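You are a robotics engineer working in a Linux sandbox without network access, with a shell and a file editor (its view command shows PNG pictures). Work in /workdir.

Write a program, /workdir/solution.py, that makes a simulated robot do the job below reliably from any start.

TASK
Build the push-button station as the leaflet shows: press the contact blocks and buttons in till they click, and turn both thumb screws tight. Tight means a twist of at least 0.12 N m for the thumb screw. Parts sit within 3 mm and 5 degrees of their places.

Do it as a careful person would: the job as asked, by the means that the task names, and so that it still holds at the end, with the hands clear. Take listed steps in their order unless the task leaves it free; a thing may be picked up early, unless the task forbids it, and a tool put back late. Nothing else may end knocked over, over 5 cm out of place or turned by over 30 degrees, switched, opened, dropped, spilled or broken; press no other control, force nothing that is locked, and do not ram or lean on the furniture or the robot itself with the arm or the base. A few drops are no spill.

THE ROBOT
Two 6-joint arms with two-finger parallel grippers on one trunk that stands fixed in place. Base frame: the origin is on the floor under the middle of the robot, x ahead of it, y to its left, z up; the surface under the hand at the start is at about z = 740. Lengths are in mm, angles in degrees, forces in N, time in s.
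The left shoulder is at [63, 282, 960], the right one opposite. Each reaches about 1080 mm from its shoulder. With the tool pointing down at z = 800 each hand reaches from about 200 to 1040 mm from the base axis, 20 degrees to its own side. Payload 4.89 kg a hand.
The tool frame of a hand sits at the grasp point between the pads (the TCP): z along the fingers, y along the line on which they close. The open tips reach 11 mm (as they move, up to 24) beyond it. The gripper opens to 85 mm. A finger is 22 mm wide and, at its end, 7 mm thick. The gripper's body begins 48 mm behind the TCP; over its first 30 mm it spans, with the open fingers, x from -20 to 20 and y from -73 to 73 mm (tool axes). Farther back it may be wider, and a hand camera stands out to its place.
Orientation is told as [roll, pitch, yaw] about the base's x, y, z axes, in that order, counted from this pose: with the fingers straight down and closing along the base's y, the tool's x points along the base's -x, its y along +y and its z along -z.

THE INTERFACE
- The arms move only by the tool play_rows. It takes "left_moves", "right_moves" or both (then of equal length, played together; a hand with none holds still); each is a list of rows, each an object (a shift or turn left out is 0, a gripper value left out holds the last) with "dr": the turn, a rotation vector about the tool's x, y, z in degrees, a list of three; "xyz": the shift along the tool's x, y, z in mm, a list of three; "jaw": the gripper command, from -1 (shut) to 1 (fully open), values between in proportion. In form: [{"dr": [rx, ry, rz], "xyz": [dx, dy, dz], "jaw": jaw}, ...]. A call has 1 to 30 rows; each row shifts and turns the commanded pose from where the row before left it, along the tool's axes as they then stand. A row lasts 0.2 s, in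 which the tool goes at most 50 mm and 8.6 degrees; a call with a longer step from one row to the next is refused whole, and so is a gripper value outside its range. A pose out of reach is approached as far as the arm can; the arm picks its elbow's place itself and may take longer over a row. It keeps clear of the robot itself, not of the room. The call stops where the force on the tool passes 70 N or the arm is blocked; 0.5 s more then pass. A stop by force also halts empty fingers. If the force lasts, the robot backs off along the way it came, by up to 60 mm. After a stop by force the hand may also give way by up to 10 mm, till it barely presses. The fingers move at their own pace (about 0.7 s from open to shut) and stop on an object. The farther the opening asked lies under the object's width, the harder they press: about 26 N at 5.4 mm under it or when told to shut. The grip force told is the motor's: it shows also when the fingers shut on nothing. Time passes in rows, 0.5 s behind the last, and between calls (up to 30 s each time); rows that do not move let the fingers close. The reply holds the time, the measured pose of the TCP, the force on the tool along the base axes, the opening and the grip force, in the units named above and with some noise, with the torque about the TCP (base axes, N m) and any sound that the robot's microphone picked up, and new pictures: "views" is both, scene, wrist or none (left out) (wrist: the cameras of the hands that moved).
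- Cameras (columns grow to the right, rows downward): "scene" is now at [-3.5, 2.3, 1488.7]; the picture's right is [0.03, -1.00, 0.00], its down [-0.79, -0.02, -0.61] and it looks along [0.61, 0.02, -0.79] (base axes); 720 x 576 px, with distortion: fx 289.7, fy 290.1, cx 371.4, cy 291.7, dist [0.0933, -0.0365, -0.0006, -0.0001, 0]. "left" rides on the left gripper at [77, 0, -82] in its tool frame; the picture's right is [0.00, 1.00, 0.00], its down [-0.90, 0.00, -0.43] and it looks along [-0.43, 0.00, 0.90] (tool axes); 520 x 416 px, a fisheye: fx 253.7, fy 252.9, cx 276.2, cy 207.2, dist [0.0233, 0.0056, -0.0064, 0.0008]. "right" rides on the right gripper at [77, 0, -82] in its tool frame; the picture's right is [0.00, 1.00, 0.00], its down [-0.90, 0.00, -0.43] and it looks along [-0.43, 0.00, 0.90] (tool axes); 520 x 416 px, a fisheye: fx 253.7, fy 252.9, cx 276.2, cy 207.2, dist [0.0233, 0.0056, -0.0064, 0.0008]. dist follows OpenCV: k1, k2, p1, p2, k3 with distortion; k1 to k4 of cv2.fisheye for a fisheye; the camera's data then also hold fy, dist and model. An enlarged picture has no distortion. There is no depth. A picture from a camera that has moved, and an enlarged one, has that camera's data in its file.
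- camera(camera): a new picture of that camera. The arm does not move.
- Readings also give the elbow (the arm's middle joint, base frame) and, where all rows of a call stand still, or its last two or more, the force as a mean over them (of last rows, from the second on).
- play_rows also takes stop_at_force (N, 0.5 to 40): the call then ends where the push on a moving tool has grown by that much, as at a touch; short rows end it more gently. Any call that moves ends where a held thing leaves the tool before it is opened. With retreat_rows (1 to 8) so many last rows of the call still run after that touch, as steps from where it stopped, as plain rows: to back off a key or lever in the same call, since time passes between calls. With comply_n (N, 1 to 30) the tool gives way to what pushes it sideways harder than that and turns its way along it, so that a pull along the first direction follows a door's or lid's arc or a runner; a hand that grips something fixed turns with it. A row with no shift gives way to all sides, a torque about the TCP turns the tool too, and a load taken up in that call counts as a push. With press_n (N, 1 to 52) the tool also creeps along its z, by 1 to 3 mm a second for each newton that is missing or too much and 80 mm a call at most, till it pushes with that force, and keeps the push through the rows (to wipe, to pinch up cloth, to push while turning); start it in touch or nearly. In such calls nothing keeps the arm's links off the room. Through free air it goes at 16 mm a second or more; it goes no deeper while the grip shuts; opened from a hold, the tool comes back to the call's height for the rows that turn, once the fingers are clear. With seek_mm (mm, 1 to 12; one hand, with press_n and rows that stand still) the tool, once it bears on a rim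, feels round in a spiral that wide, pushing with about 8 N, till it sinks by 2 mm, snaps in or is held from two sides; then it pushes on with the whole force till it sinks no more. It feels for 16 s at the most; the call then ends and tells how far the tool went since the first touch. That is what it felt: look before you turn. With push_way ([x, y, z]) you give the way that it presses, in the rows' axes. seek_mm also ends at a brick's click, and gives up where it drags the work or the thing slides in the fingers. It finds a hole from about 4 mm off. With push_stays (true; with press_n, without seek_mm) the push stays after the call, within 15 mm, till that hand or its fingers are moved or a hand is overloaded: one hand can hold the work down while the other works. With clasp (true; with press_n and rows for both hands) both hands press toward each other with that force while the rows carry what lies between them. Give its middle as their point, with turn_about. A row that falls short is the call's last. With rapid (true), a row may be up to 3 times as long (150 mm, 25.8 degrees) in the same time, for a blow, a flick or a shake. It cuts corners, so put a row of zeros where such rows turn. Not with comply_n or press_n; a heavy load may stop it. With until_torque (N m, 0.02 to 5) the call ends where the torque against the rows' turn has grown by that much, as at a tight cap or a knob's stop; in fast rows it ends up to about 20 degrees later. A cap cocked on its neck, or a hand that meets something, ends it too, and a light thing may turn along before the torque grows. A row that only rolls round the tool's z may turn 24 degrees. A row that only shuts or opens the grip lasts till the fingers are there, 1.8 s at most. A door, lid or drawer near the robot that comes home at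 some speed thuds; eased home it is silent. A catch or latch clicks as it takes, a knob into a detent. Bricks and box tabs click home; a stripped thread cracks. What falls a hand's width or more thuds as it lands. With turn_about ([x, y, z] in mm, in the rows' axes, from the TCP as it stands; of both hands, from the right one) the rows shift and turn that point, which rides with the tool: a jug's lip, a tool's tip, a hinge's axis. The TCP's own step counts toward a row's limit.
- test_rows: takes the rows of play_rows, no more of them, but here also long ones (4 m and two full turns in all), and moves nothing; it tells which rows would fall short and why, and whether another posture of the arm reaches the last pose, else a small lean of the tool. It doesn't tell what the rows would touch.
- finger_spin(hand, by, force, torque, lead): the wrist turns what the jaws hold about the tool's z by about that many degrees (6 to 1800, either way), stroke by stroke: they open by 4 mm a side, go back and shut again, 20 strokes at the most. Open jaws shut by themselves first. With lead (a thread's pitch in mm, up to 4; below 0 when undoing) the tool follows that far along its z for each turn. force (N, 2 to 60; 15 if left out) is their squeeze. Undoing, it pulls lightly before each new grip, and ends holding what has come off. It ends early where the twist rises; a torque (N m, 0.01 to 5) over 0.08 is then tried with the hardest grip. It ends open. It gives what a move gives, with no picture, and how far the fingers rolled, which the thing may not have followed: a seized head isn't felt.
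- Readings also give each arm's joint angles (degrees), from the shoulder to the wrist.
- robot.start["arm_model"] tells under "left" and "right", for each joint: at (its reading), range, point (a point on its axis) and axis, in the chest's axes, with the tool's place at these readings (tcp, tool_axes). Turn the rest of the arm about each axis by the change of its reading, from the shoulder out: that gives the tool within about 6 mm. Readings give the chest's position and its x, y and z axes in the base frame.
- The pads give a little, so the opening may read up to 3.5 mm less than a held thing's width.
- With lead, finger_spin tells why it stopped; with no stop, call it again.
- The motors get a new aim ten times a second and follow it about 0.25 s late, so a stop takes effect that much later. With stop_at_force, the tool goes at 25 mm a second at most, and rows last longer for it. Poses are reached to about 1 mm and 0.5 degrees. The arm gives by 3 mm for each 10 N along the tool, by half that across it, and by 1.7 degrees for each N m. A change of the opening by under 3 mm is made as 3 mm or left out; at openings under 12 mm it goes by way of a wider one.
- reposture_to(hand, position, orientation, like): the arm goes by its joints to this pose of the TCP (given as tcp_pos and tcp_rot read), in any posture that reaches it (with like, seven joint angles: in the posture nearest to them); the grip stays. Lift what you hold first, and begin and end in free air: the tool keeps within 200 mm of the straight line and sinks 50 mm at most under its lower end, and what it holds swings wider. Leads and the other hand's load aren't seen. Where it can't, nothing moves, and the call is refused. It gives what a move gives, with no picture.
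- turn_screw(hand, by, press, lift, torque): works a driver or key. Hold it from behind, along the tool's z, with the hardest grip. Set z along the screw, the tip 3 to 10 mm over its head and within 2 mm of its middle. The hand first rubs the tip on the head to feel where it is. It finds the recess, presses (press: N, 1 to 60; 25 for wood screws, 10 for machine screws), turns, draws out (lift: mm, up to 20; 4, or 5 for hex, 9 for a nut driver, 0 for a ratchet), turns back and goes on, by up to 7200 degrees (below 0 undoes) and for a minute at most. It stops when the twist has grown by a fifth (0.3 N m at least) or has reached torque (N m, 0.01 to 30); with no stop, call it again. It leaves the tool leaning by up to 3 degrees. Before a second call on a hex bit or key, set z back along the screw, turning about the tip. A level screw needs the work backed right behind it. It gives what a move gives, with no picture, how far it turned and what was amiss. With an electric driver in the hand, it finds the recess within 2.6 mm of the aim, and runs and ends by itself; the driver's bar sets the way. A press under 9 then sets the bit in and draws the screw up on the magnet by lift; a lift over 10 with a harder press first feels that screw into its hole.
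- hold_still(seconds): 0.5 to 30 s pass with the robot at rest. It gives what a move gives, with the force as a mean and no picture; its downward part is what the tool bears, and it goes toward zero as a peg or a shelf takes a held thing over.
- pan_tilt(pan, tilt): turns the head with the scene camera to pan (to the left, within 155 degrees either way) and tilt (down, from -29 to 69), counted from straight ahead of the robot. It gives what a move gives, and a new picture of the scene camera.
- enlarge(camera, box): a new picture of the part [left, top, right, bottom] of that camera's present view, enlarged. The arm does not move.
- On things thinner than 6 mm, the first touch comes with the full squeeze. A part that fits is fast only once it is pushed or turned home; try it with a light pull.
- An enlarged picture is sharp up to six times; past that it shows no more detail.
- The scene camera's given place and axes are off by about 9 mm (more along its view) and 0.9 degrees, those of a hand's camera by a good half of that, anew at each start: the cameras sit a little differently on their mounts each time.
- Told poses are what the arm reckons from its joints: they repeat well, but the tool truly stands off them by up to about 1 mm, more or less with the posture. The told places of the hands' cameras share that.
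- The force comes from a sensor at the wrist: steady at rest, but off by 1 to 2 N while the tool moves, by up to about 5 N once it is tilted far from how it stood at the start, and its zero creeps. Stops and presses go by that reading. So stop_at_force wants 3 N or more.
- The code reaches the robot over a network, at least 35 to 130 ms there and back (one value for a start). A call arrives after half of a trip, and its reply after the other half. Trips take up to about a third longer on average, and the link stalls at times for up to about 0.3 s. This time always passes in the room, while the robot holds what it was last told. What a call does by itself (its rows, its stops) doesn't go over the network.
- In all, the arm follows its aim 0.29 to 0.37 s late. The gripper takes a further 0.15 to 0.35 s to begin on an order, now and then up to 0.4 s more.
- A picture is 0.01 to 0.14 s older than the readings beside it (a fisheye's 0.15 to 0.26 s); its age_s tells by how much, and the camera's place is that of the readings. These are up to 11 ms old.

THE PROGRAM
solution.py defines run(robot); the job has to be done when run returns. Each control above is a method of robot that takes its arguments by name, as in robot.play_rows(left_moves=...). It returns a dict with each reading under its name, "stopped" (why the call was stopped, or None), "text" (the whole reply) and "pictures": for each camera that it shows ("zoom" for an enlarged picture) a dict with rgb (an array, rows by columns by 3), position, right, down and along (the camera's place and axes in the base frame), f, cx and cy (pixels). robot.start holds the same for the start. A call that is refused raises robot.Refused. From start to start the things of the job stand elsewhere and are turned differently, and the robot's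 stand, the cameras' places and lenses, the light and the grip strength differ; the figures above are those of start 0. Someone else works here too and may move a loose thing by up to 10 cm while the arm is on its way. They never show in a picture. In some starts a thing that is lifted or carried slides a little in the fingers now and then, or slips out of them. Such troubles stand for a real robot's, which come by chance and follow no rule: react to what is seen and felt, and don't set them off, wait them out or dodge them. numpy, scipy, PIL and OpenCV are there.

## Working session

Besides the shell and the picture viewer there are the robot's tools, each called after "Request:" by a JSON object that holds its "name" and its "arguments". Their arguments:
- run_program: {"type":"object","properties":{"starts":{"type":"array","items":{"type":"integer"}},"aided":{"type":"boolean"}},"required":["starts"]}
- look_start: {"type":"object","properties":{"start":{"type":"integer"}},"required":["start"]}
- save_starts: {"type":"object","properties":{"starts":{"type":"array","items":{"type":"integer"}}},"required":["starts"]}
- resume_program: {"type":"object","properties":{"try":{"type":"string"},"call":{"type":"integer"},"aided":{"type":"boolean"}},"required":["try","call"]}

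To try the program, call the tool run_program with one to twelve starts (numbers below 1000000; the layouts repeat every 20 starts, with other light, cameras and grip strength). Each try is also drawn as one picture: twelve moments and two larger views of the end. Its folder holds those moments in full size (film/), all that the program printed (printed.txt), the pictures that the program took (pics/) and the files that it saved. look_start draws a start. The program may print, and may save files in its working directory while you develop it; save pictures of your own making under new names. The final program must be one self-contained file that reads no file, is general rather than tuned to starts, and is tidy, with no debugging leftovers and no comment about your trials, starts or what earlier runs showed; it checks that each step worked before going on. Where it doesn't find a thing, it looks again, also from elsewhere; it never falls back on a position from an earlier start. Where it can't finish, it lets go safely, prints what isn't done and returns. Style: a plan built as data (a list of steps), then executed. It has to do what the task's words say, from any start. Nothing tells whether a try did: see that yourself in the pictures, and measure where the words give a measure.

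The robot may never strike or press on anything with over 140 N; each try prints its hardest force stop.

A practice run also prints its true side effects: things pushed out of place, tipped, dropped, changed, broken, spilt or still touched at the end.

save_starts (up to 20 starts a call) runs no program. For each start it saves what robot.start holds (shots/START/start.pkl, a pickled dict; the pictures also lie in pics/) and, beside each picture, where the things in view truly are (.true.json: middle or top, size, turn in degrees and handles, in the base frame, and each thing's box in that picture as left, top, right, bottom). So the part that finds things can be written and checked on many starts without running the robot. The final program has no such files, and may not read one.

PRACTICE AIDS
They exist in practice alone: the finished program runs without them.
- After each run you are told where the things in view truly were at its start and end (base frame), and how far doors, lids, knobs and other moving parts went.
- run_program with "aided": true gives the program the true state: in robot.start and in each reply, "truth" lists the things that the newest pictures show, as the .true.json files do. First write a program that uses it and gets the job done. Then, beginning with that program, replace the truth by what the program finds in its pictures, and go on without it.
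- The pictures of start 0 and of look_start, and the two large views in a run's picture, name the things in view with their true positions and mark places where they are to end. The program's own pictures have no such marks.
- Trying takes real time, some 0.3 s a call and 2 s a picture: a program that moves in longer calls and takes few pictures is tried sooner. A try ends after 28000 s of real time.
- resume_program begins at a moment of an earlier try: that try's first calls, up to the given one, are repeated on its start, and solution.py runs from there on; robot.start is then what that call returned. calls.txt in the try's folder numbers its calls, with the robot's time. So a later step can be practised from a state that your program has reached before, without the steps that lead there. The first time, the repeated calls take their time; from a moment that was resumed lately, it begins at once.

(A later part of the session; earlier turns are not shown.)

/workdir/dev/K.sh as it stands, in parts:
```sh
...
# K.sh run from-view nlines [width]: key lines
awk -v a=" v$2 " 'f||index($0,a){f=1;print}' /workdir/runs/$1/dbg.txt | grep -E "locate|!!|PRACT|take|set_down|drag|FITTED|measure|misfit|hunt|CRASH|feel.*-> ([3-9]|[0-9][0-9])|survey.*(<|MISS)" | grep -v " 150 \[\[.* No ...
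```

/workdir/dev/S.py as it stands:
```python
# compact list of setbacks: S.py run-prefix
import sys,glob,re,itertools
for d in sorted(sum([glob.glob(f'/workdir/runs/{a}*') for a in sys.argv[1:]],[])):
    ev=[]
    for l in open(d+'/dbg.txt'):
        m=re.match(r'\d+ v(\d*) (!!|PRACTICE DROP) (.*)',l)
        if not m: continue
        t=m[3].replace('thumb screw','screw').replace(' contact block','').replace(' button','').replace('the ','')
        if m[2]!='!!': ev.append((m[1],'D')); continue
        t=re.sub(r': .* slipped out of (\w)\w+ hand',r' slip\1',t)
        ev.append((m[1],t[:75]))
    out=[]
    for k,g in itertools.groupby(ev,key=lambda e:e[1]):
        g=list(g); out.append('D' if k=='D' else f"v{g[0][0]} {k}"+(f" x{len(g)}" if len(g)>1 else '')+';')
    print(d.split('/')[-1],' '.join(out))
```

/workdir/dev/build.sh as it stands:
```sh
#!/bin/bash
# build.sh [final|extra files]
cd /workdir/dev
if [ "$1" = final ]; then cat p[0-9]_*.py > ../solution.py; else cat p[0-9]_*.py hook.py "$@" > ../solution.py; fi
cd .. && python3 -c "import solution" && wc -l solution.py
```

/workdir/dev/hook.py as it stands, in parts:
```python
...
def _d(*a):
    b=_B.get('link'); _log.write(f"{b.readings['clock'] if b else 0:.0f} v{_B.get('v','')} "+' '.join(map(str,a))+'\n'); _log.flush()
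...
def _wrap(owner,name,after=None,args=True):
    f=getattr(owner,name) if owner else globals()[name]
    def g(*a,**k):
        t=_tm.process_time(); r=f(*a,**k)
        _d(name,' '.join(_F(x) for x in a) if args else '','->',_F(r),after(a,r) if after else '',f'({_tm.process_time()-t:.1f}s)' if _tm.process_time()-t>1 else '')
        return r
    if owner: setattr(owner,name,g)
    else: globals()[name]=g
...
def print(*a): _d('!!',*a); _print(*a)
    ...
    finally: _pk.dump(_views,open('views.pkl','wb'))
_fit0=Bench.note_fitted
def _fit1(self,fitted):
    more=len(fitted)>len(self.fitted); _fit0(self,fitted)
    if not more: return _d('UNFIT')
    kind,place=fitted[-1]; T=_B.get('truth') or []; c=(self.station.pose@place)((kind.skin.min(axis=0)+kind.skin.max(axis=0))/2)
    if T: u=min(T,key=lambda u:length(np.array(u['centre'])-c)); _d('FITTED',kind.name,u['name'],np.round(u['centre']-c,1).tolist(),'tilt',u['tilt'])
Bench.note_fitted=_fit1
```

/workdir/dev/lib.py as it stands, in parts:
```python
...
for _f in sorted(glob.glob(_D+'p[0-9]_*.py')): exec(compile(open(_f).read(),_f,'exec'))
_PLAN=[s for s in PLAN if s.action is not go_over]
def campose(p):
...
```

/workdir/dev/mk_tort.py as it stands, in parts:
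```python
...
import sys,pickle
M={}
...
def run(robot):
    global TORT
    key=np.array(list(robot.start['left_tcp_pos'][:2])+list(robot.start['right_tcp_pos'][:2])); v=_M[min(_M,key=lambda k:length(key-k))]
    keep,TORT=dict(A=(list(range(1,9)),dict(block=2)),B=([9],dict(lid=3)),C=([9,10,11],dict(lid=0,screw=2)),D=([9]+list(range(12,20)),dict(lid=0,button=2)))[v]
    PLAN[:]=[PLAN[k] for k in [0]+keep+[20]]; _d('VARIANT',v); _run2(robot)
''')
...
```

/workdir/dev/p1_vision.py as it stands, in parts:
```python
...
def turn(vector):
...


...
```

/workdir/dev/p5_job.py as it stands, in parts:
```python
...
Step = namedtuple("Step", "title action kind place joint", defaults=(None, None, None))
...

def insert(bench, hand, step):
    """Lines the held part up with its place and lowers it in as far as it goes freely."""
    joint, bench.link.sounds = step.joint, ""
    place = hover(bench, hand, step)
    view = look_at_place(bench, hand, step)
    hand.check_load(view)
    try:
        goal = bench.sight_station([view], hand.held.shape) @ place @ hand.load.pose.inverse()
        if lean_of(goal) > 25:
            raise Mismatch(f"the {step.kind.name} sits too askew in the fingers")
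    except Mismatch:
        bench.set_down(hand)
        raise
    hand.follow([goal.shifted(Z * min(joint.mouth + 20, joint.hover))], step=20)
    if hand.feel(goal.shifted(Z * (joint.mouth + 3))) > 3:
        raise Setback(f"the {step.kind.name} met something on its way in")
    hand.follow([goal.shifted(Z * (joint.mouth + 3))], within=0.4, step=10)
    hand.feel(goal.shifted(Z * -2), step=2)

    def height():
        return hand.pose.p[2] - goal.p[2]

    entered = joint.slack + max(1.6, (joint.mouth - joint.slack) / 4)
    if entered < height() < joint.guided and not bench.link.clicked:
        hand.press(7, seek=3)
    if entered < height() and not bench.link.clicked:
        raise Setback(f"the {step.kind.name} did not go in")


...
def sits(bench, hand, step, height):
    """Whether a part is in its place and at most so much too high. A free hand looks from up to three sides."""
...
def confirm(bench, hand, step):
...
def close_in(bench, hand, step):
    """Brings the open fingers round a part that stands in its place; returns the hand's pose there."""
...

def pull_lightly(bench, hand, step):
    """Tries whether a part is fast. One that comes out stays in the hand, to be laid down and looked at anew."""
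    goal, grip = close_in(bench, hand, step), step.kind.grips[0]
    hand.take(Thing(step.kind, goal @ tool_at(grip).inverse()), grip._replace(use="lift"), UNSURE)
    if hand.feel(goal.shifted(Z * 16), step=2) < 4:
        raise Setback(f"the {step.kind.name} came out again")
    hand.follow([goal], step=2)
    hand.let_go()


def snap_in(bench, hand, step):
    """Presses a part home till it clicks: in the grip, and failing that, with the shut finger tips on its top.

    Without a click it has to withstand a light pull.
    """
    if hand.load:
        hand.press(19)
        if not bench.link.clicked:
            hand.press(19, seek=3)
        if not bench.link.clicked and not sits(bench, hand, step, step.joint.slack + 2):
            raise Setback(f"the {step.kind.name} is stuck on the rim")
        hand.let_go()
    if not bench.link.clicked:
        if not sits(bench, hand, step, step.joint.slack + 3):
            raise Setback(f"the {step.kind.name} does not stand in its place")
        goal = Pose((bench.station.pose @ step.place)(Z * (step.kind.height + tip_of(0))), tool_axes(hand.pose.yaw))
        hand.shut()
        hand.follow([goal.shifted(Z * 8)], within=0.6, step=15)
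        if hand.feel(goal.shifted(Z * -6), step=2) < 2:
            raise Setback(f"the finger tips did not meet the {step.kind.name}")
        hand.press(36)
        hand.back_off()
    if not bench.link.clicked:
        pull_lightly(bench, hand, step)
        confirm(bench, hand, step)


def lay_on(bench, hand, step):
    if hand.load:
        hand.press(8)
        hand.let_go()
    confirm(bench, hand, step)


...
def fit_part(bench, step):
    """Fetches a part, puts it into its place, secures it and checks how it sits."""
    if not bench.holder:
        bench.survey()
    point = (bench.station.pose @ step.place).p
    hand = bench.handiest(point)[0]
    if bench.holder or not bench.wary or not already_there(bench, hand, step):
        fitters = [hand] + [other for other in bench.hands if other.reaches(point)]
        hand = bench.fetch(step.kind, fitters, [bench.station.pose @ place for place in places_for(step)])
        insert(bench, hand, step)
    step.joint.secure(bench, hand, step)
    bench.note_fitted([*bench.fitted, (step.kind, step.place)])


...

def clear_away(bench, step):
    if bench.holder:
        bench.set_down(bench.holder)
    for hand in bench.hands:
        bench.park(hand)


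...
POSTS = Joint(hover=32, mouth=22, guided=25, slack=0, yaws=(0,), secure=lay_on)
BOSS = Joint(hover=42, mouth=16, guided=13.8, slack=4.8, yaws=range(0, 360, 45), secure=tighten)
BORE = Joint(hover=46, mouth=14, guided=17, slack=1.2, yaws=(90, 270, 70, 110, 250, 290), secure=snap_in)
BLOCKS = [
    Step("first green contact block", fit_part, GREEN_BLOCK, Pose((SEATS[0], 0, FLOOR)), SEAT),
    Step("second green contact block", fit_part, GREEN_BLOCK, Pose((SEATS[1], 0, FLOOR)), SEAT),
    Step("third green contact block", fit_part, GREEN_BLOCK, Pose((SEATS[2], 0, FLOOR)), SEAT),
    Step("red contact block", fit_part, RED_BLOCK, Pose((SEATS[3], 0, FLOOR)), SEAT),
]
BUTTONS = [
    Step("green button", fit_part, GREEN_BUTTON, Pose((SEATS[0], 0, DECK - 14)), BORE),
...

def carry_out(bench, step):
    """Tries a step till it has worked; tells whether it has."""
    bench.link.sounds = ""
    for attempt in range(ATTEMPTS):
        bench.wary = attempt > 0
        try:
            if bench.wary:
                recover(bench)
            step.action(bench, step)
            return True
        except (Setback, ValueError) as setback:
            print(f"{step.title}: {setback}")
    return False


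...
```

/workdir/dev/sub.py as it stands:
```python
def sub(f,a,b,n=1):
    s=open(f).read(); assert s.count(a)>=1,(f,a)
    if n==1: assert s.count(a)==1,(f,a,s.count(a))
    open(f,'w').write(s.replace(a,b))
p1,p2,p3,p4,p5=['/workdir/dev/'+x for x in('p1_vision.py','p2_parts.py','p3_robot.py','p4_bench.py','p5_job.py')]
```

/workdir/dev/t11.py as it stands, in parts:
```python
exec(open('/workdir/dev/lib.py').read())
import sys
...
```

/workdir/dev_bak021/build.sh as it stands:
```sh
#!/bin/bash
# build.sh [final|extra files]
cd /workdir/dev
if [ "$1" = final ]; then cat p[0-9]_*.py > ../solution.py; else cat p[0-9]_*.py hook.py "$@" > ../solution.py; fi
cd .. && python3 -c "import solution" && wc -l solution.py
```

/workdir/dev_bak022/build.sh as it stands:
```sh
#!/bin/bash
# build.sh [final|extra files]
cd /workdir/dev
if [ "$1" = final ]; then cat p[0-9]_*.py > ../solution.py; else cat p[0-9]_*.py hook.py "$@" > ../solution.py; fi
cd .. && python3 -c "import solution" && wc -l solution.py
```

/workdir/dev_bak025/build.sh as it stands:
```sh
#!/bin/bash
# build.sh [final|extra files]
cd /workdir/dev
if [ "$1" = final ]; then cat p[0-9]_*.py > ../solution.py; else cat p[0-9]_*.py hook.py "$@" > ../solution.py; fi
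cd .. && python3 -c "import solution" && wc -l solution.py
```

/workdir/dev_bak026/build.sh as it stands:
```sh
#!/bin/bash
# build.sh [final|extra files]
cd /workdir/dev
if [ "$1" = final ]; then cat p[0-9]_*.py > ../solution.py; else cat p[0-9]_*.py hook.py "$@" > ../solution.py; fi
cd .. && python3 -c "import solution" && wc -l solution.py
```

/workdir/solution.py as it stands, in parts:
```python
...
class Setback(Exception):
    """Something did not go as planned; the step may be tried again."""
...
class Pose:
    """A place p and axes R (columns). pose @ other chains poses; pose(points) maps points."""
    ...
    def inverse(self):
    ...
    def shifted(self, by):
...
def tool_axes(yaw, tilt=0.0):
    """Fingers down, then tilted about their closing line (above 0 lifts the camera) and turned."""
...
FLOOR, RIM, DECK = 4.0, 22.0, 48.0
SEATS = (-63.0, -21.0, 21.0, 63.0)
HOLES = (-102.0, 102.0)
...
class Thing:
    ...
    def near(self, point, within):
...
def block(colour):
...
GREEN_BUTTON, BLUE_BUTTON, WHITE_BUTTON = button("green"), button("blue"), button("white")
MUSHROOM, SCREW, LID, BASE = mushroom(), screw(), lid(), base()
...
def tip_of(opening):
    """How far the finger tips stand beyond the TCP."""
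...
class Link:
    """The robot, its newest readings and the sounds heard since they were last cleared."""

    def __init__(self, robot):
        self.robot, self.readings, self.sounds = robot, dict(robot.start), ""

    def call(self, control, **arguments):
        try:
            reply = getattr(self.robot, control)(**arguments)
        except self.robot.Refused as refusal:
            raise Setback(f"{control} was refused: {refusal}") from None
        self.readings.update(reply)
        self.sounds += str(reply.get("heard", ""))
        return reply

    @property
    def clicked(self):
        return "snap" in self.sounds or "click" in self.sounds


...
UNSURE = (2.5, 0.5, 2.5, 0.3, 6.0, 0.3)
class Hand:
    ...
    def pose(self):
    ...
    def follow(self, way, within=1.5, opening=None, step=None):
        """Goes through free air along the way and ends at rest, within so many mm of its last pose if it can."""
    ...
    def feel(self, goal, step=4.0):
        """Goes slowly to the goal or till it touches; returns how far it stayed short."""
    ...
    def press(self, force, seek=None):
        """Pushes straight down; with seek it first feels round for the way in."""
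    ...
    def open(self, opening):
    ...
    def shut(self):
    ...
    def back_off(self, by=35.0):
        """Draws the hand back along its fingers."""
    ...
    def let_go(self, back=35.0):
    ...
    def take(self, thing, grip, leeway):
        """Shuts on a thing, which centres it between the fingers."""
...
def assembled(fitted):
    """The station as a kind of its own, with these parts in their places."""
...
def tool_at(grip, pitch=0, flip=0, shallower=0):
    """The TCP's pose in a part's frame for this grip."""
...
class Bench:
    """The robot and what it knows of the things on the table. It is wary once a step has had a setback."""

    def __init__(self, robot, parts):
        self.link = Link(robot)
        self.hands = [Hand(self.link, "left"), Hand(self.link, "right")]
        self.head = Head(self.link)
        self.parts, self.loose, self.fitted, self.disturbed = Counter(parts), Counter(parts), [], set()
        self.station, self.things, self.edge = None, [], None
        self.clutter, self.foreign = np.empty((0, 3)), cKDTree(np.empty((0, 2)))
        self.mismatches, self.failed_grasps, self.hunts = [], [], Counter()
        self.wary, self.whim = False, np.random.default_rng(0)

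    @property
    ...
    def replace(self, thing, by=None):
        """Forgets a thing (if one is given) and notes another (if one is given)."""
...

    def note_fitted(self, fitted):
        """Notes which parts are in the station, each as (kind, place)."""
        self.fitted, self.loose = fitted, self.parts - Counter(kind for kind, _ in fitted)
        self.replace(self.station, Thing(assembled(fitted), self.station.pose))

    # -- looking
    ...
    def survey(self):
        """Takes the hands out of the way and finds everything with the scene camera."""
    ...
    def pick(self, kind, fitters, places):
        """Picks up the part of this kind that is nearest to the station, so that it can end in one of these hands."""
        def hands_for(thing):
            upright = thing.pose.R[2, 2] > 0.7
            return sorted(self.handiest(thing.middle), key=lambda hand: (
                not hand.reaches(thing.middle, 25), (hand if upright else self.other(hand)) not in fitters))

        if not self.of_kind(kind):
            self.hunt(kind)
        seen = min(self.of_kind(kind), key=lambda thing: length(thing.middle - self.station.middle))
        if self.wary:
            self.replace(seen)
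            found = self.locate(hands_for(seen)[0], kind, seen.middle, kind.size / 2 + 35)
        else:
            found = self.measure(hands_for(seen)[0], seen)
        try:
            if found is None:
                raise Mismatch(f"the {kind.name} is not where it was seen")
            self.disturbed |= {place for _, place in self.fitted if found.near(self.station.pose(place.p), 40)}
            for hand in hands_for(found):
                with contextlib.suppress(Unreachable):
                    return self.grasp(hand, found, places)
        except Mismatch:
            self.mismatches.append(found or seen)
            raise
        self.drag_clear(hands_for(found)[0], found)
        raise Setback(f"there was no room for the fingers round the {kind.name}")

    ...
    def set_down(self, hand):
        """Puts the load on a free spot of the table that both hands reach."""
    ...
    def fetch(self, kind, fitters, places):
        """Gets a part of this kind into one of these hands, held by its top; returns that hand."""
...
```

```bash
cd /workdir; cat > /tmp/e4.py <<'E'
exec(open('/workdir/dev/sub.py').read())
sub(p3,'''    """The robot, its newest readings and the sounds heard since they were last cleared."""
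''','''    """The robot, its newest readings and the sounds heard since they were last cleared.

    A part snaps as it goes home and pops as it comes loose; pops counts all of those.
    """
''')
sub(p3,'''        self.robot, self.readings, self.sounds = robot, dict(robot.start), ""
''','''        self.robot, self.readings, self.sounds, self.pops = robot, dict(robot.start), "", 0
''')
sub(p3,'''        self.sounds += str(reply.get("heard", ""))
''','''        heard = str(reply.get("heard", ""))
        self.sounds, self.pops = self.sounds + heard, self.pops + heard.count("pop")
''')
sub(p3,'''        return "snap" in self.sounds or "click" in self.sounds
''','''        since_pop = self.sounds.split("pop")[-1]
        return "snap" in since_pop or "click" in since_pop
''')
sub(p4,'''self.fitted, self.disturbed = Counter(parts), Counter(parts), [], set()''','''self.fitted, self.secured = Counter(parts), Counter(parts), [], {}''')
sub(p4,'''            self.disturbed |= {place for _, place in self.fitted if found.near(self.station.pose(place.p), 40)}
''','')
sub(p4,'''    """The robot and what it knows of the things on the table. It is wary once a step has had a setback."""
''','''    """The robot and what it knows of the things on the table. It is wary once a step has had a setback.

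    secured tells for each filled place of the station how many pops had been heard when its part was made fast.
    """
''')
sub(p4,'''    def note_fitted(self, fitted):
        """Notes which parts are in the station, each as (kind, place)."""
        self.fitted, self.loose = fitted, self.parts - Counter(kind for kind, _ in fitted)
        self.replace(self.station, Thing(assembled(fitted), self.station.pose))
''','''    def note(self, place, kind=None):
        """Notes that a place of the station holds a part of this kind (None: that it is open again)."""
        self.fitted = [entry for entry in self.fitted if entry[1] is not place] + ([(kind, place)] if kind else [])
        self.loose = self.parts - Counter(kind for kind, _ in self.fitted)
        self.replace(self.station, Thing(assembled(self.fitted), self.station.pose))

    def in_doubt(self, place):
        return self.secured.get(place) != self.link.pops
''')
s=open(p5).read()
a=s.index('def pull_lightly'); b=s.index('def lay_on')
s=s[:a]+'''def pull_lightly(bench, hand, step):
    """Tries whether a part is fast. One that comes out stays in the hand, to be laid down and looked at anew."""
    goal, grip = close_in(bench, hand, step), step.kind.grips[0]
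    hand.take(Thing(step.kind, goal @ tool_at(grip).inverse()), grip._replace(use="lift"), UNSURE)
    if hand.feel(goal.shifted(Z * 16), step=2) < 4:
        raise Setback(f"the {step.kind.name} came out again")
    hand.let_go()


def press_on_top(bench, hand, step):
    """Presses a part that stands in its place down with the shut finger tips."""
    if not sits(bench, hand, step, step.joint.slack + 3):
        raise Setback(f"the {step.kind.name} does not stand in its place")
    goal = Pose((bench.station.pose @ step.place)(Z * (step.kind.height + tip_of(0))), tool_axes(hand.pose.yaw))
    hand.shut()
    hand.follow([goal.shifted(Z * 8)], within=0.6, step=15)
    if hand.feel(goal.shifted(Z * -6), step=2) < 2:
        raise Setback(f"the finger tips did not meet the {step.kind.name}")
    hand.press(36)
    hand.back_off()


def snap_in(bench, hand, step):
    """Presses a part home till it clicks: in the grip, and failing that, from on top.

    One that has never clicked has to withstand a light pull.
    """
    if hand.load:
        hand.press(19)
        if not bench.link.clicked:
            hand.press(19, seek=3)
        if not bench.link.clicked and not sits(bench, hand, step, step.joint.slack + 2):
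            raise Setback(f"the {step.kind.name} is stuck on the rim")
        hand.let_go()
    if not bench.link.clicked:
        press_on_top(bench, hand, step)
    if not bench.link.clicked and step.place not in bench.secured:
        pull_lightly(bench, hand, step)
        press_on_top(bench, hand, step)
    if not bench.link.clicked:
        confirm(bench, hand, step)


'''+s[b:]
a=s.index('    bench.note_fitted([*bench.fitted, (step.kind, step.place)])'); b=s.index('def clear_away')
s=s[:a]+'''    bench.note(step.place, step.kind)
    bench.secured[step.place] = bench.link.pops


def go_over(bench, step):
    """Fits a part once more if it has been taken off, or if something has popped since it was made fast."""
    if bench.in_doubt(step.place):
        bench.note(step.place)
        bench.wary = True
        fit_part(bench, step)


def uncover(bench, step):
    """Lays the lid aside again if a block may have come loose while it was put on."""
    if any(bench.in_doubt(block.place) for block in BLOCKS):
        bench.note(step.place)
        bench.secured.pop(step.place, None)
        bench.wary = True
        if not bench.holder:
            bench.survey()
        bench.set_down(bench.fetch(LID, bench.hands, [bench.station.pose @ step.place]))


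'''+s[b:]
s=s.replace('''        insert(bench, hand, step)
''','''        bench.secured.pop(step.place, None)
        insert(bench, hand, step)
''')
a=s.index('BUTTONS = ['); b=s.index('def carry_out')
s=s[:a]+'''COVER = Step("lid", fit_part, LID, Pose((0, 0, RIM)), POSTS)
SCREWS = [
    Step("first thumb screw", fit_part, SCREW, Pose((HOLES[0], 0, DECK - 16)), BOSS),
    Step("second thumb screw", fit_part, SCREW, Pose((HOLES[1], 0, DECK - 16)), BOSS),
]
BUTTONS = [
    Step("green button", fit_part, GREEN_BUTTON, Pose((SEATS[0], 0, DECK - 14)), BORE),
    Step("blue button", fit_part, BLUE_BUTTON, Pose((SEATS[1], 0, DECK - 14)), BORE),
    Step("white button", fit_part, WHITE_BUTTON, Pose((SEATS[2], 0, DECK - 14)), BORE),
    Step("mushroom button", fit_part, MUSHROOM, Pose((SEATS[3], 0, DECK - 14)), BORE),
]


def checks(*steps):
    return [step._replace(title=f"check of the {step.title}", action=go_over) for step in steps]


PLAN = [
    Step("finding the parts", get_ready),
    *BLOCKS,
    *checks(*BLOCKS),
    COVER,
    COVER._replace(title="check under the lid", action=uncover),
    *checks(*BLOCKS, COVER),
    *SCREWS,
    *BUTTONS,
    *checks(*BUTTONS),
    Step("taking the hands away", clear_away),
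]


'''+s[b:]
open(p5,'w').write(s)
h='/workdir/dev/hook.py'
sub(h,'''_fit0=Bench.note_fitted
def _fit1(self,fitted):
    more=len(fitted)>len(self.fitted); _fit0(self,fitted)
    if not more: return _d('UNFIT')
    kind,place=fitted[-1]; T=''','''_fit0=Bench.note
def _fit1(self,place,kind=None):
    _fit0(self,place,kind)
    if not kind: return _d('UNFIT')
    T=''')
sub(h,'Bench.note_fitted=_fit1','Bench.note=_fit1')
sub('/workdir/dev/lib.py','if s.action is not go_over]','if s.action not in (go_over,uncover)]')
m='/workdir/dev/mk_tort.py'
sub(m,"dict(A=(list(range(1,9)),dict(block=2)),B=([9],dict(lid=3)),C=([9,10,11],dict(lid=0,screw=2)),D=([9]+list(range(12,20)),dict(lid=0,button=2)))[v]","dict(A=(list(range(1,9)),dict(block=2)),B=([9],dict(lid=3)),C=([9,16,17],dict(lid=0,screw=2)),D=([9]+list(range(18,26)),dict(lid=0,button=2)),E=(list(range(1,16)),dict(block=0,lid=2)))[v]")
sub(m,"keep+[20]","keep+[26]")
E
python3 /tmp/e4.py; dev/build.sh final; python3 -c "
import solution
for k,s in enumerate(solution.PLAN): print(k,s.title)"; awk 'length>130' solution.py; sed -n '/^def already_there/,/^def clear_away/p' dev/p5_job.py
```

```text
1828 solution.py
0 finding the parts
1 first green contact block
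2 second green contact block
3 third green contact block
4 red contact block
5 check of the first green contact block
6 check of the second green contact block
7 check of the third green contact block
8 check of the red contact block
9 lid
10 check under the lid
11 check of the first green contact block
12 check of the second green contact block
13 check of the third green contact block
14 check of the red contact block
15 check of the lid
16 first thumb screw
17 second thumb screw
18 green button
19 blue button
20 white button
21 mushroom button
22 check of the green button
23 check of the blue button
24 check of the white button
25 check of the mushroom button
26 taking the hands away
def already_there(bench, hand, step):
    """Looks for a part that has ended up in or on the station; tells whether it stands in its place."""
    station, home = bench.station, Thing(step.kind, bench.station.pose @ step.place)
    bench.things = [thing for thing in bench.things if thing.kind is not step.kind or not station.near(thing.middle, 45)]
    missing = len(bench.of_kind(step.kind)) < bench.loose[step.kind]
    stray = bench.locate(hand, step.kind, station.middle, 150, [home.pose])
    at_home = stray and stray.pose.R[2, 2] > 0.9 and length(stray.middle - home.middle) < step.joint.slack + 6
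    if not (at_home if stray else missing):
        return False
    bench.replace(stray)
    if sits(bench, hand, step, step.joint.slack + 2):
        return True
    bench.replace(None, stray)
    return False


def fit_part(bench, step):
    """Fetches a part, puts it into its place, secures it and checks how it sits."""
    if not bench.holder:
        bench.survey()
    point = (bench.station.pose @ step.place).p
    hand = bench.handiest(point)[0]
    if bench.holder or not bench.wary or not already_there(bench, hand, step):
        fitters = [hand] + [other for other in bench.hands if other.reaches(point)]
        hand = bench.fetch(step.kind, fitters, [bench.station.pose @ place for place in places_for(step)])
        bench.secured.pop(step.place, None)
        insert(bench, hand, step)
    step.joint.secure(bench, hand, step)
    bench.note(step.place, step.kind)
    bench.secured[step.place] = bench.link.pops


def go_over(bench, step):
    """Fits a part once more if it has been taken off, or if something has popped since it was made fast."""
    if bench.in_doubt(step.place):
        bench.note(step.place)
        bench.wary = True
        fit_part(bench, step)


def uncover(bench, step):
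    """Lays the lid aside again if a block may have come loose while it was put on."""
    if any(bench.in_doubt(block.place) for block in BLOCKS):
        bench.note(step.place)
        bench.secured.pop(step.place, None)
        bench.wary = True
        if not bench.holder:
            bench.survey()
        bench.set_down(bench.fetch(LID, bench.hands, [bench.station.pose @ step.place]))


def clear_away(bench, step):
```

```bash
cd /workdir; cat > dev/x_pop.py <<'E'
# dev only: practise the checks. Pops are imagined, some blocks are taken upside down, the station's place is misremembered.
_rng={}; _cnt=Counter()
def _g(b): return _rng.setdefault('g',np.random.default_rng([8,int(abs(b.link.robot.start['left_tcp_pos'][0])*10)]))
_ins0=insert
def insert(bench,hand,step):
    _cnt[step.title]+=1; g=_g(bench)
    if _cnt[step.title]==1 and step.title in('second green contact block','blue button') and g.random()<0.6:
        dx=g.choice([-42,42,-25,25]); _d('PRACTICE SHIFT',dx); bench.replace(bench.station,Thing(bench.station.kind,bench.station.pose@Pose(X*dx)))
    _ins0(bench,hand,step)
    if step.title in('lid','white button') and not _cnt['pop'+step.title]: _cnt['pop'+step.title]=1; bench.link.pops+=1; _d('PRACTICE POP')
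_m0=Bench.measure
def _m(self,hand,thing):
    f=_m0(self,hand,thing)
    if f and f.kind.facets and _g(self).random()<0.25:
        _d('PRACTICE FLIP'); t=Thing(f.kind,Pose(f.pose((0,0,12.5)),f.pose.R@turn(X*180))@Pose((0,0,-12.5))); t.score=0.3; self.replace(f,t); return t
    return f
Bench.measure=_m
_find0=find
def find(view,wanted,*a):
    if not _cnt['find']:
        _cnt['find']=1
        if _g(_B['bench']).random()<0.5: _d('PRACTICE BLIND'); wanted={k:n for k,n in wanted.items() if k.name!='station'}
    return _find0(view,wanted,*a)
_wrap(None,'pull_lightly')
_print=lambda *a: None if a and ':' in str(a[0]) and not str(a[0]).startswith('Not') else __import__('builtins').print(*a)
E
dev/build.sh x_pop.py
```

```text
1946 solution.py
```

Request:
{"name": "run_program", "arguments": {"starts": [1,2,6,7,12,18,19,9], "aided": true}}

```text
start 1: the program ran to its end; ended at 2321 s after 960 calls; force stops 0; side effects: none; picture: runs/033_start1/film.png
truly, at the start (base frame, mm): station base middle [478.0, 136.0, 762.0], turned -160.0 degrees; station lid middle [641.0, -153.0, 753.0], turned -117.0 degrees; contact block middle [489.0, -52.0, 747.0], turned -70.0 degrees; push button middle [409.0, -199.0, 756.0], turned 112.0 degrees; contact block middle [602.0, 319.0, 747.0], turned 107.0 degrees; push button middle [403.0, -106.0, 756.0], turned 141.0 degrees; contact block middle [479.0, 267.0, 747.0], turned 2.0 degrees; push button middle [554.0, 21.0, 756.0], turned -174.0 degrees; contact block middle [435.0, 317.0, 747.0], turned -99.0 degrees; mushroom button middle [503.0, -115.0, 762.0], turned -72.0 degrees; thumb screw middle [713.0, 219.0, 759.0], turned 68.0 degrees; thumb screw middle [694.0, 172.0, 759.0],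 turned 68.0 degrees; screw stand middle [703.0, 196.0, 750.0], turned -112.0 degrees; leaflet middle [864.0, -47.0, 873.0], turned -92.0 degrees; shipping label middle [613.0, -530.0, 815.0], turned -90.0 degrees; label feeder middle [651.0, -530.0, 777.0], turned -90.0 degrees
truly, at the end (base frame, mm): station base middle [471.0, 128.0, 762.0], turned -160.0 degrees; station lid middle [463.0, 125.0, 775.0], turned -160.0 degrees; contact block middle [444.0, 118.0, 758.0], turned 20.0 degrees; push button middle [522.0, 147.0, 791.0], turned 114.0 degrees; contact block middle [483.0, 133.0, 758.0], turned -159.0 degrees; push button middle [483.0, 133.0, 791.0], turned 126.0 degrees; contact block middle [523.0, 147.0, 758.0], turned 21.0 degrees; push button middle [443.0, 118.0, 791.0], turned -170.0 degrees; contact block middle [404.0, 104.0, 758.0], turned 20.0 degrees; mushroom button middle [404.0, 104.0, 796.0], turned -66.0 degrees; thumb screw middle [368.0, 91.0, 787.0], turned 67.0 degrees; thumb screw middle [559.0, 160.0, 787.0], turned 35.0 degrees
The station is built.

start 2: the program ran to its end; ended at 2143 s after 867 calls; force stops 0; side effects: none; picture: runs/033_start2/film.png
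truly, at the start (base frame, mm): station base middle [525.0, 35.0, 762.0], turned -91.0 degrees; station lid middle [400.0, -60.0, 753.0], turned 115.0 degrees; contact block middle [646.0, 74.0, 747.0], turned -105.0 degrees; push button middle [612.0, -20.0, 756.0], turned 147.0 degrees; contact block middle [540.0, 389.0, 747.0], turned -59.0 degrees; push button middle [491.0, -336.0, 756.0], turned 139.0 degrees; contact block middle [622.0, 150.0, 747.0], turned -65.0 degrees; push button middle [523.0, -258.0, 756.0], turned 81.0 degrees; contact block middle [528.0, 246.0, 747.0], turned -27.0 degrees; mushroom button middle [344.0, -311.0, 762.0], turned -146.0 degrees; thumb screw middle [655.0, 334.0, 759.0], turned 58.0 degrees; thumb screw middle [629.0, 291.0, 759.0], turned 58.0 degrees; screw stand middle [642.0, 313.0, 750.0], turned -122.0 degrees; shipping label middle [613.0, -530.0, 815.0], turned -90.0 degrees; leaflet middle [843.0, -2.0, 873.0], turned -84.0 degrees; label feeder middle [651.0, -530.0, 777.0], turned -90.0 degrees
truly, at the end (base frame, mm): station base middle [516.0, 12.0, 762.0], turned -91.0 degrees; station lid middle [516.0, 4.0, 775.0], turned -91.0 degrees; contact block middle [517.0, 67.0, 758.0], turned 89.0 degrees; push button middle [517.0, 67.0, 791.0], turned 94.0 degrees; contact block middle [516.0, -17.0, 758.0], turned 89.0 degrees; push button middle [516.0, 25.0, 791.0], turned 87.0 degrees; contact block middle [516.0, 25.0, 758.0], turned 89.0 degrees; push button middle [515.0, -17.0, 791.0], turned 14.0 degrees; contact block middle [515.0, -59.0, 758.0], turned -91.0 degrees; mushroom button middle [515.0, -59.0, 796.0], turned -78.0 degrees; thumb screw middle [514.0, -98.0, 787.0], turned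 24.0 degrees; thumb screw middle [518.0, 106.0, 787.0], turned 41.0 degrees
The station is built.

start 6: the program ran to its end; ended at 2017 s after 778 calls; force stops 0; side effects: none; picture: runs/033_start6/film.png
truly, at the start (base frame, mm): station base middle [708.0, -278.0, 762.0], turned 174.0 degrees; station lid middle [701.0, -93.0, 753.0], turned 83.0 degrees; contact block middle [548.0, 12.0, 747.0], turned 73.0 degrees; push button middle [465.0, -146.0, 756.0], turned -95.0 degrees; contact block middle [513.0, 271.0, 747.0], turned 109.0 degrees; push button middle [658.0, -366.0, 756.0], turned -116.0 degrees; contact block middle [686.0, 79.0, 747.0], turned 61.0 degrees; push button middle [584.0, -88.0, 756.0], turned -96.0 degrees; contact block middle [590.0, 304.0, 747.0], turned -13.0 degrees; mushroom button middle [544.0, -425.0, 762.0], turned 109.0 degrees; thumb screw middle [724.0, 216.0, 759.0], turned 91.0 degrees; thumb screw middle [724.0, 166.0, 759.0], turned 91.0 degrees; stick box middle [490.0, -525.0, 754.0], turned -90.0 degrees; sensor box middle [490.0, -618.0, 758.0], turned -90.0 degrees; wrist camera middle [603.0, -570.0, 758.0], turned -86.0 degrees; shipping label middle [713.0, -580.0, 815.0], turned -90.0 degrees
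truly, at the end (base frame, mm): station base middle [701.0, -274.0, 762.0], turned 173.0 degrees; station lid middle [693.0, -273.0, 775.0], turned 173.0 degrees; contact block middle [755.0, -280.0, 758.0], turned 174.0 degrees; push button middle [755.0, -280.0, 791.0], turned -91.0 degrees; contact block middle [671.0, -271.0, 758.0], turned 174.0 degrees; push button middle [713.0, -275.0, 791.0], turned -125.0 degrees; contact block middle [713.0, -275.0, 758.0], turned 174.0 degrees; push button middle [672.0, -271.0, 791.0], turned -100.0 degrees; contact block middle [630.0, -266.0, 758.0], turned 174.0 degrees; mushroom button middle [630.0, -266.0, 796.0], turned 101.0 degrees; thumb screw middle [591.0, -261.0, 787.0], turned 76.0 degrees; thumb screw middle [794.0, -285.0, 787.0], turned 78.0 degrees
The station is built.

start 7: the program ran to its end; ended at 2969 s after 1078 calls; force stops 0; side effects: none; picture: runs/033_start7/film.png
truly, at the start (base frame, mm): station base middle [430.0, 265.0, 762.0], turned -107.0 degrees; station lid middle [621.0, 68.0, 753.0], turned -85.0 degrees; contact block middle [703.0, 316.0, 747.0], turned 73.0 degrees; push button middle [534.0, -379.0, 756.0], turned 22.0 degrees; contact block middle [619.0, 285.0, 747.0], turned 82.0 degrees; push button middle [419.0, -51.0, 756.0], turned -8.0 degrees; contact block middle [296.0, 44.0, 747.0], turned 131.0 degrees; push button middle [303.0, 177.0, 756.0], turned 52.0 degrees; contact block middle [318.0, 237.0, 747.0], turned 94.0 degrees; mushroom button middle [456.0, -132.0, 762.0], turned -128.0 degrees; thumb screw middle [555.0, 338.0, 759.0], turned 86.0 degrees; thumb screw middle [552.0, 288.0, 759.0], turned 86.0 degrees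; screw stand middle [554.0, 313.0, 750.0], turned -94.0 degrees; leaflet middle [800.0, -1.0, 873.0], turned -90.0 degrees; shipping label middle [563.0, -530.0, 815.0], turned -90.0 degrees; label feeder middle [601.0, -530.0, 777.0], turned -90.0 degrees
truly, at the end (base frame, mm): station base middle [429.0, 265.0, 762.0], turned -107.0 degrees; station lid middle [621.0, 68.0, 753.0], turned -85.0 degrees; contact block middle [511.0, -30.0, 754.0], turned 60.0 degrees; push button middle [534.0, -379.0, 756.0], turned 22.0 degrees; contact block middle [421.0, 30.0, 754.0], turned 59.0 degrees; push button middle [419.0, -51.0, 756.0], turned -8.0 degrees; contact block middle [511.0, 61.0, 754.0], turned 90.0 degrees; push button middle [303.0, 177.0, 756.0], turned 52.0 degrees; contact block middle [318.0, 237.0, 747.0], turned 94.0 degrees; mushroom button middle [456.0, -132.0, 762.0], turned -128.0 degrees; thumb screw middle [555.0, 338.0, 759.0], turned 86.0 degrees; thumb screw middle [552.0, 288.0, 759.0], turned 86.0 degrees
truly, parts that move: shipping carton left top flap turns from 90 (shut) to 0 (open) degrees: 0 at the start, 0 to 0 on the way, 0 at the end
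Not done: second green contact block, third green contact block, red contact block, check of the first green contact block, check of the second green contact block, check of the third green contact block, check of the red contact block, lid, check under the lid, check of the first green contact block, check of the second green contact block, check of the third green contact block, check of the red contact block, check of the lid, first thumb screw, second thumb screw, green button, blue button, white button, mushroom button, check of the green button, check of the blue button, check of the white button, check of the mushroom button

start 12: the program ran to its end; ended at 1821 s after 691 calls; force stops 0; side effects: none; picture: runs/033_start12/film.png
truly, at the start (base frame, mm): station base middle [596.0, 116.0, 762.0], turned -79.0 degrees; station lid middle [702.0, 38.0, 753.0], turned 91.0 degrees; contact block middle [471.0, 11.0, 747.0], turned -134.0 degrees; push button middle [495.0, 180.0, 756.0], turned -13.0 degrees; contact block middle [510.0, 301.0, 747.0], turned -34.0 degrees; push button middle [498.0, -115.0, 756.0], turned -171.0 degrees; contact block middle [445.0, 124.0, 747.0], turned 38.0 degrees; push button middle [411.0, -232.0, 756.0], turned -6.0 degrees; contact block middle [454.0, 302.0, 747.0], turned 103.0 degrees; mushroom button middle [540.0, -212.0, 762.0], turned -8.0 degrees; thumb screw middle [576.0, 357.0, 759.0], turned 104.0 degrees; thumb screw middle [588.0, 309.0, 759.0], turned 104.0 degrees; screw stand middle [582.0, 333.0, 750.0], turned -76.0 degrees; stick box middle [440.0, -425.0, 754.0], turned -90.0 degrees; shipping label middle [663.0, -480.0, 815.0], turned -90.0 degrees; wrist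 camera middle [553.0, -470.0, 758.0], turned -86.0 degrees
truly, at the end (base frame, mm): station base middle [595.0, 113.0, 762.0], turned -79.0 degrees; station lid middle [596.0, 105.0, 775.0], turned -79.0 degrees; contact block middle [592.0, 126.0, 758.0], turned 101.0 degrees; push button middle [584.0, 167.0, 791.0], turned -51.0 degrees; contact block middle [600.0, 84.0, 758.0], turned 101.0 degrees; push button middle [592.0, 126.0, 791.0], turned -108.0 degrees; contact block middle [584.0, 167.0, 758.0], turned 101.0 degrees; push button middle [600.0, 85.0, 791.0], turned 63.0 degrees; contact block middle [608.0, 43.0, 758.0], turned 102.0 degrees; mushroom button middle [608.0, 43.0, 796.0], turned -78.0 degrees; thumb screw middle [615.0, 5.0, 787.0], turned 88.0 degrees; thumb screw middle [577.0, 205.0, 787.0], turned 95.0 degrees
The station is built.

start 18: the program ran to its end; ended at 1799 s after 730 calls; force stops 0; side effects: none; picture: runs/033_start18/film.png
truly, at the start (base frame, mm): station base middle [422.0, -171.0, 762.0], turned 91.0 degrees; station lid middle [527.0, 28.0, 753.0], turned 173.0 degrees; contact block middle [639.0, 233.0, 747.0], turned -131.0 degrees; push button middle [530.0, -360.0, 756.0], turned -8.0 degrees; contact block middle [734.0, 263.0, 747.0], turned 71.0 degrees; push button middle [527.0, -424.0, 756.0], turned -11.0 degrees; contact block middle [506.0, -71.0, 747.0], turned 173.0 degrees; push button middle [509.0, -212.0, 756.0], turned 3.0 degrees; contact block middle [520.0, 268.0, 747.0], turned 120.0 degrees; mushroom button middle [617.0, -417.0, 762.0], turned 170.0 degrees; thumb screw middle [726.0, 156.0, 759.0], turned 89.0 degrees; thumb screw middle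 [725.0, 106.0, 759.0], turned 89.0 degrees; sensor box middle [490.0, -618.0, 758.0], turned -90.0 degrees; stick box middle [490.0, -525.0, 754.0], turned -90.0 degrees; wrist camera middle [603.0, -570.0, 758.0], turned -86.0 degrees; screw stand middle [726.0, 131.0, 750.0], turned -91.0 degrees
truly, at the end (base frame, mm): station base middle [423.0, -171.0, 762.0], turned 93.0 degrees; station lid middle [423.0, -163.0, 775.0], turned 93.0 degrees; contact block middle [424.0, -184.0, 758.0], turned 93.0 degrees; push button middle [426.0, -226.0, 791.0], turned 63.0 degrees; contact block middle [422.0, -142.0, 758.0], turned 92.0 degrees; push button middle [424.0, -184.0, 791.0], turned -44.0 degrees; contact block middle [426.0, -226.0, 758.0], turned -89.0 degrees; push button middle [422.0, -142.0, 791.0], turned 64.0 degrees; contact block middle [420.0, -100.0, 758.0], turned 93.0 degrees; mushroom button middle [420.0, -100.0, 796.0], turned 119.0 degrees; thumb screw middle [418.0, -61.0, 787.0], turned 76.0 degrees; thumb screw middle [428.0, -264.0, 787.0], turned 78.0 degrees
The station is built.

start 19: the program ran to its end; ended at 1883 s after 786 calls; force stops 0; side effects: none; picture: runs/033_start19/film.png
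truly, at the start (base frame, mm): station base middle [370.0, -55.0, 762.0], turned -173.0 degrees; station lid middle [512.0, 110.0, 753.0], turned 168.0 degrees; contact block middle [359.0, 36.0, 747.0], turned -15.0 degrees; push button middle [340.0, -243.0, 756.0], turned 55.0 degrees; contact block middle [482.0, 204.0, 747.0], turned 104.0 degrees; push button middle [568.0, -231.0, 756.0], turned 50.0 degrees; contact block middle [443.0, 292.0, 747.0], turned -151.0 degrees; push button middle [492.0, -143.0, 756.0], turned 51.0 degrees; contact block middle [342.0, 161.0, 747.0], turned 152.0 degrees; mushroom button middle [447.0, -215.0, 762.0], turned -140.0 degrees; thumb screw middle [514.0, 310.0, 759.0], turned 93.0 degrees; thumb screw middle [516.0, 260.0, 759.0], turned 93.0 degrees; shipping label middle [513.0, -530.0, 815.0], turned -90.0 degrees; screw stand middle [515.0, 285.0, 750.0], turned -87.0 degrees; label feeder middle [551.0, -530.0, 777.0], turned -90.0 degrees; leaflet middle [763.0, -24.0, 873.0], turned -87.0 degrees
truly, at the end (base frame, mm): station base middle [368.0, -51.0, 762.0], turned -172.0 degrees; station lid middle [360.0, -52.0, 775.0], turned -172.0 degrees; contact block middle [422.0, -43.0, 758.0], turned 7.0 degrees; push button middle [423.0, -43.0, 791.0], turned 55.0 degrees; contact block middle [381.0, -49.0, 758.0], turned 9.0 degrees; push button middle [381.0, -49.0, 791.0], turned 57.0 degrees; contact block middle [339.0, -55.0, 758.0], turned 7.0 degrees; push button middle [340.0, -55.0, 791.0], turned 48.0 degrees; contact block middle [298.0, -60.0, 758.0], turned 8.0 degrees; mushroom button middle [298.0, -60.0, 796.0], turned -140.0 degrees; thumb screw middle [259.0, -65.0, 787.0], turned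 71.0 degrees; thumb screw middle [461.0, -38.0, 787.0], turned 85.0 degrees
The station is built.

start 9: the program ran to its end; ended at 2614 s after 917 calls; force stops 0; side effects: none; picture: runs/033_start9/film.png
truly, at the start (base frame, mm): station base middle [437.0, -8.0, 762.0], turned -80.0 degrees; station lid middle [629.0, 99.0, 753.0], turned 78.0 degrees; contact block middle [533.0, 185.0, 747.0], turned -56.0 degrees; push button middle [525.0, -16.0, 756.0], turned 131.0 degrees; contact block middle [541.0, 54.0, 747.0], turned 95.0 degrees; push button middle [621.0, -98.0, 756.0], turned -50.0 degrees; contact block middle [468.0, 296.0, 747.0], turned -161.0 degrees; push button middle [365.0, -302.0, 756.0], turned -111.0 degrees; contact block middle [391.0, 269.0, 747.0], turned 90.0 degrees; mushroom button middle [433.0, -209.0, 762.0], turned 147.0 degrees; thumb screw middle [525.0, 317.0, 759.0], turned 93.0 degrees; thumb screw middle [527.0, 267.0, 759.0], turned 93.0 degrees; leaflet middle [840.0, 171.0, 873.0], turned -98.0 degrees; shipping label middle [613.0, -480.0, 815.0], turned -90.0 degrees; screw stand middle [526.0, 292.0, 750.0], turned -87.0 degrees; label feeder middle [651.0, -480.0, 777.0], turned -90.0 degrees
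truly, at the end (base frame, mm): station base middle [435.0, -9.0, 762.0], turned -79.0 degrees; station lid middle [629.0, 99.0, 753.0], turned 78.0 degrees; contact block middle [572.0, -179.0, 754.0], turned 90.0 degrees; push button middle [525.0, -16.0, 756.0], turned 131.0 degrees; contact block middle [660.0, -180.0, 754.0], turned 0.0 degrees; push button middle [621.0, -98.0, 756.0], turned -50.0 degrees; contact block middle [511.0, -241.0, 754.0], turned 90.0 degrees; push button middle [365.0, -302.0, 756.0], turned -111.0 degrees; contact block middle [391.0, 269.0, 747.0], turned 90.0 degrees; mushroom button middle [433.0, -209.0, 762.0], turned 147.0 degrees; thumb screw middle [525.0, 317.0, 759.0], turned 93.0 degrees; thumb screw middle [527.0, 267.0, 759.0], turned 93.0 degrees
Not done: second green contact block, third green contact block, red contact block, check of the first green contact block, check of the second green contact block, check of the third green contact block, check of the red contact block, lid, check under the lid, check of the first green contact block, check of the second green contact block, check of the third green contact block, check of the red contact block, check of the lid, first thumb screw, second thumb screw, green button, blue button, white button, mushroom button, check of the green button, check of the blue button, check of the white button, check of the mushroom button
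```

```bash
cd /workdir; grep -h PRACTICE runs/033_start*/dbg.txt | awk '{print $4}' | sort | uniq -c; python3 dev/S.py 033; for s in 7 9; do echo == $s; grep -E "PRACTICE|!!|sight_station|survey|FITTED" runs/033_start$s/dbg.txt | sed -E 's/ +-> None//; s/green block/gb/g; s/contact block//g' | cut -c1-170 | head -24; done
```

```text
      2 BLIND
      7 FLIP
     12 POP
      9 SHIFT
033_start1 v18 second green: station is not where it was seen; v38 third green: green block did not go in x3; v60 red: red block came out again; v140 blue: station is not where it was seen; v171 The station is built.;
033_start12 v96 blue: station is not where it was seen; v127 The station is built.;
033_start18 v16 second green: green block has been moved; v104 blue: station is not where it was seen; v135 The station is built.;
033_start19 v16 first green: green block came out again; v31 second green: green block has been moved; v141 The station is built.;
033_start2 v18 second green: station is not where it was seen; v35 third green: green block came out again; v51 red slipr; v129 blue: station is not where it was seen; v160 The station is built.;
033_start6 v30 second green: station is not where it was seen; v48 red slipr; v148 The station is built.;
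033_start7 v43 finding parts: station is nowhere to be seen; v62 second green: station is not where it was seen; v73 second green: green block does not come free x2; v101 second green: station is not where it was seen x12; v210 second green slipl; v219 second green: station is not where it was seen x4; v246 Not done: second green, third green, red, check of first green, check of se;
033_start9 v18 second green: station is not where it was seen; v26 second green: green block does not come free; v40 second green: station is not where it was seen x18; v194 Not done: second green, third green, red, check of first green, check of se;
== 7
7 v0 PRACTICE BLIND
638 v43 !! finding the parts: the station is nowhere to be seen
667 v44 survey 14 new, min score 0.68 odd  clutter 2480  (14.4s)
729 v52 survey 14 new, min score 0.00 odd  clutter 2170  (6.1s)
729 v53 survey  clutter 2140  
786 v57 sight_station  -> [426.4, 257.1, 740.0]/[-0.0, -0.0, -108.2] s0.93/0.29/0.32/0.62/0.73 
806 v57 FITTED gb  [-1.1, -0.9, 0.0] tilt 0
812 v58 survey <station t0 [426.4, 257.1, 751.0] y-108.2 s0.00> clutter 2150  
855 v61 PRACTICE SHIFT -42
873 v62 !! second green : the station is not where it was seen
879 v63 survey <gb t180 [508.7, 59.0, 755.5] y61.6 s0.93> <station t0 [439.5, 297.0, 751.0] y-108.2 s0.00> clutter 2450  (2.0s)
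1007 v73 !! second green : the gb does not come free
1012 v74 survey  clutter 2435  
1128 v84 !! second green : the gb does not come free
1133 v85 survey  clutter 2440  
1258 v96 survey  clutter 2550  
1320 v101 !! second green : the station is not where it was seen
1325 v102 survey <gb t180 [427.7, 30.5, 755.5] y90.4 s0.94> clutter 2515  (1.6s)
1448 v111 !! second green : the station is not where it was seen
1454 v112 survey <gb t180 [508.6, 60.9, 755.5] y91.1 s0.92> clutter 2540  (1.7s)
1544 v120 !! second green : the station is not where it was seen
1549 v121 survey <gb t180 [508.9, 60.7, 755.5] y61.3 s0.92> clutter 2525  (1.4s)
1644 v129 !! second green : the station is not where it was seen
1650 v130 survey <gb t180 [509.2, 60.0, 755.5] y90.9 s0.92> clutter 2535  (1.7s)
== 9
8 v0 survey 14 new, min score 0.67 odd  clutter 4070  (19.4s)
73 v8 survey 14 new, min score 0.00 odd  clutter 3930  (5.2s)
73 v9 survey  clutter 3940  
134 v13 sight_station  -> [439.2, -16.3, 740.1]/[0.0, 0.0, -79.9] s0.85/0.23/0.23/0.52/0.63 
159 v13 FITTED gb  [-3.2, 0.2, 0.0] tilt 0
163 v14 survey <station t0 [439.2, -16.3, 751.0] y-79.9 s0.00> clutter 3930  
207 v17 PRACTICE SHIFT -42
226 v18 !! second green : the station is not where it was seen
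231 v19 survey <gb t180 [568.4, -178.9, 755.5] y89.5 s0.77> <station t0 [431.8, 25.1, 751.0] y-79.9 s0.00> clutter 4200  (1.7s)
338 v26 !! second green : the gb does not come free
344 v27 survey  clutter 4220  
468 v35 survey  clutter 4350  
530 v40 !! second green : the station is not where it was seen
535 v41 survey <gb t180 [665.4, -173.3, 755.5] y116.5 s0.85> clutter 4310  (1.6s)
684 v50 !! second green : the station is not where it was seen
689 v51 survey <gb t180 [567.4, -178.4, 755.5] y86.6 s0.82> clutter 4325  (1.9s)
812 v59 !! second green : the station is not where it was seen
818 v60 survey <gb t180 [508.9, -237.1, 755.5] y116.9 s0.83> clutter 4320  (1.7s)
939 v68 !! second green : the station is not where it was seen
945 v69 survey <gb t180 [596.0, -238.3, 755.5] y86.7 s0.80> clutter 4330  (1.8s)
1067 v77 !! second green : the station is not where it was seen
1072 v78 survey <gb t90 [663.4, -179.8, 747.0] y-25.8 s0.80> clutter 4315  (2.0s)
1187 v86 !! second green : the station is not where it was seen
1193 v87 survey <gb t180 [656.3, -178.4, 755.5] y62.2 s0.84> clutter 4335  (1.4s)
```

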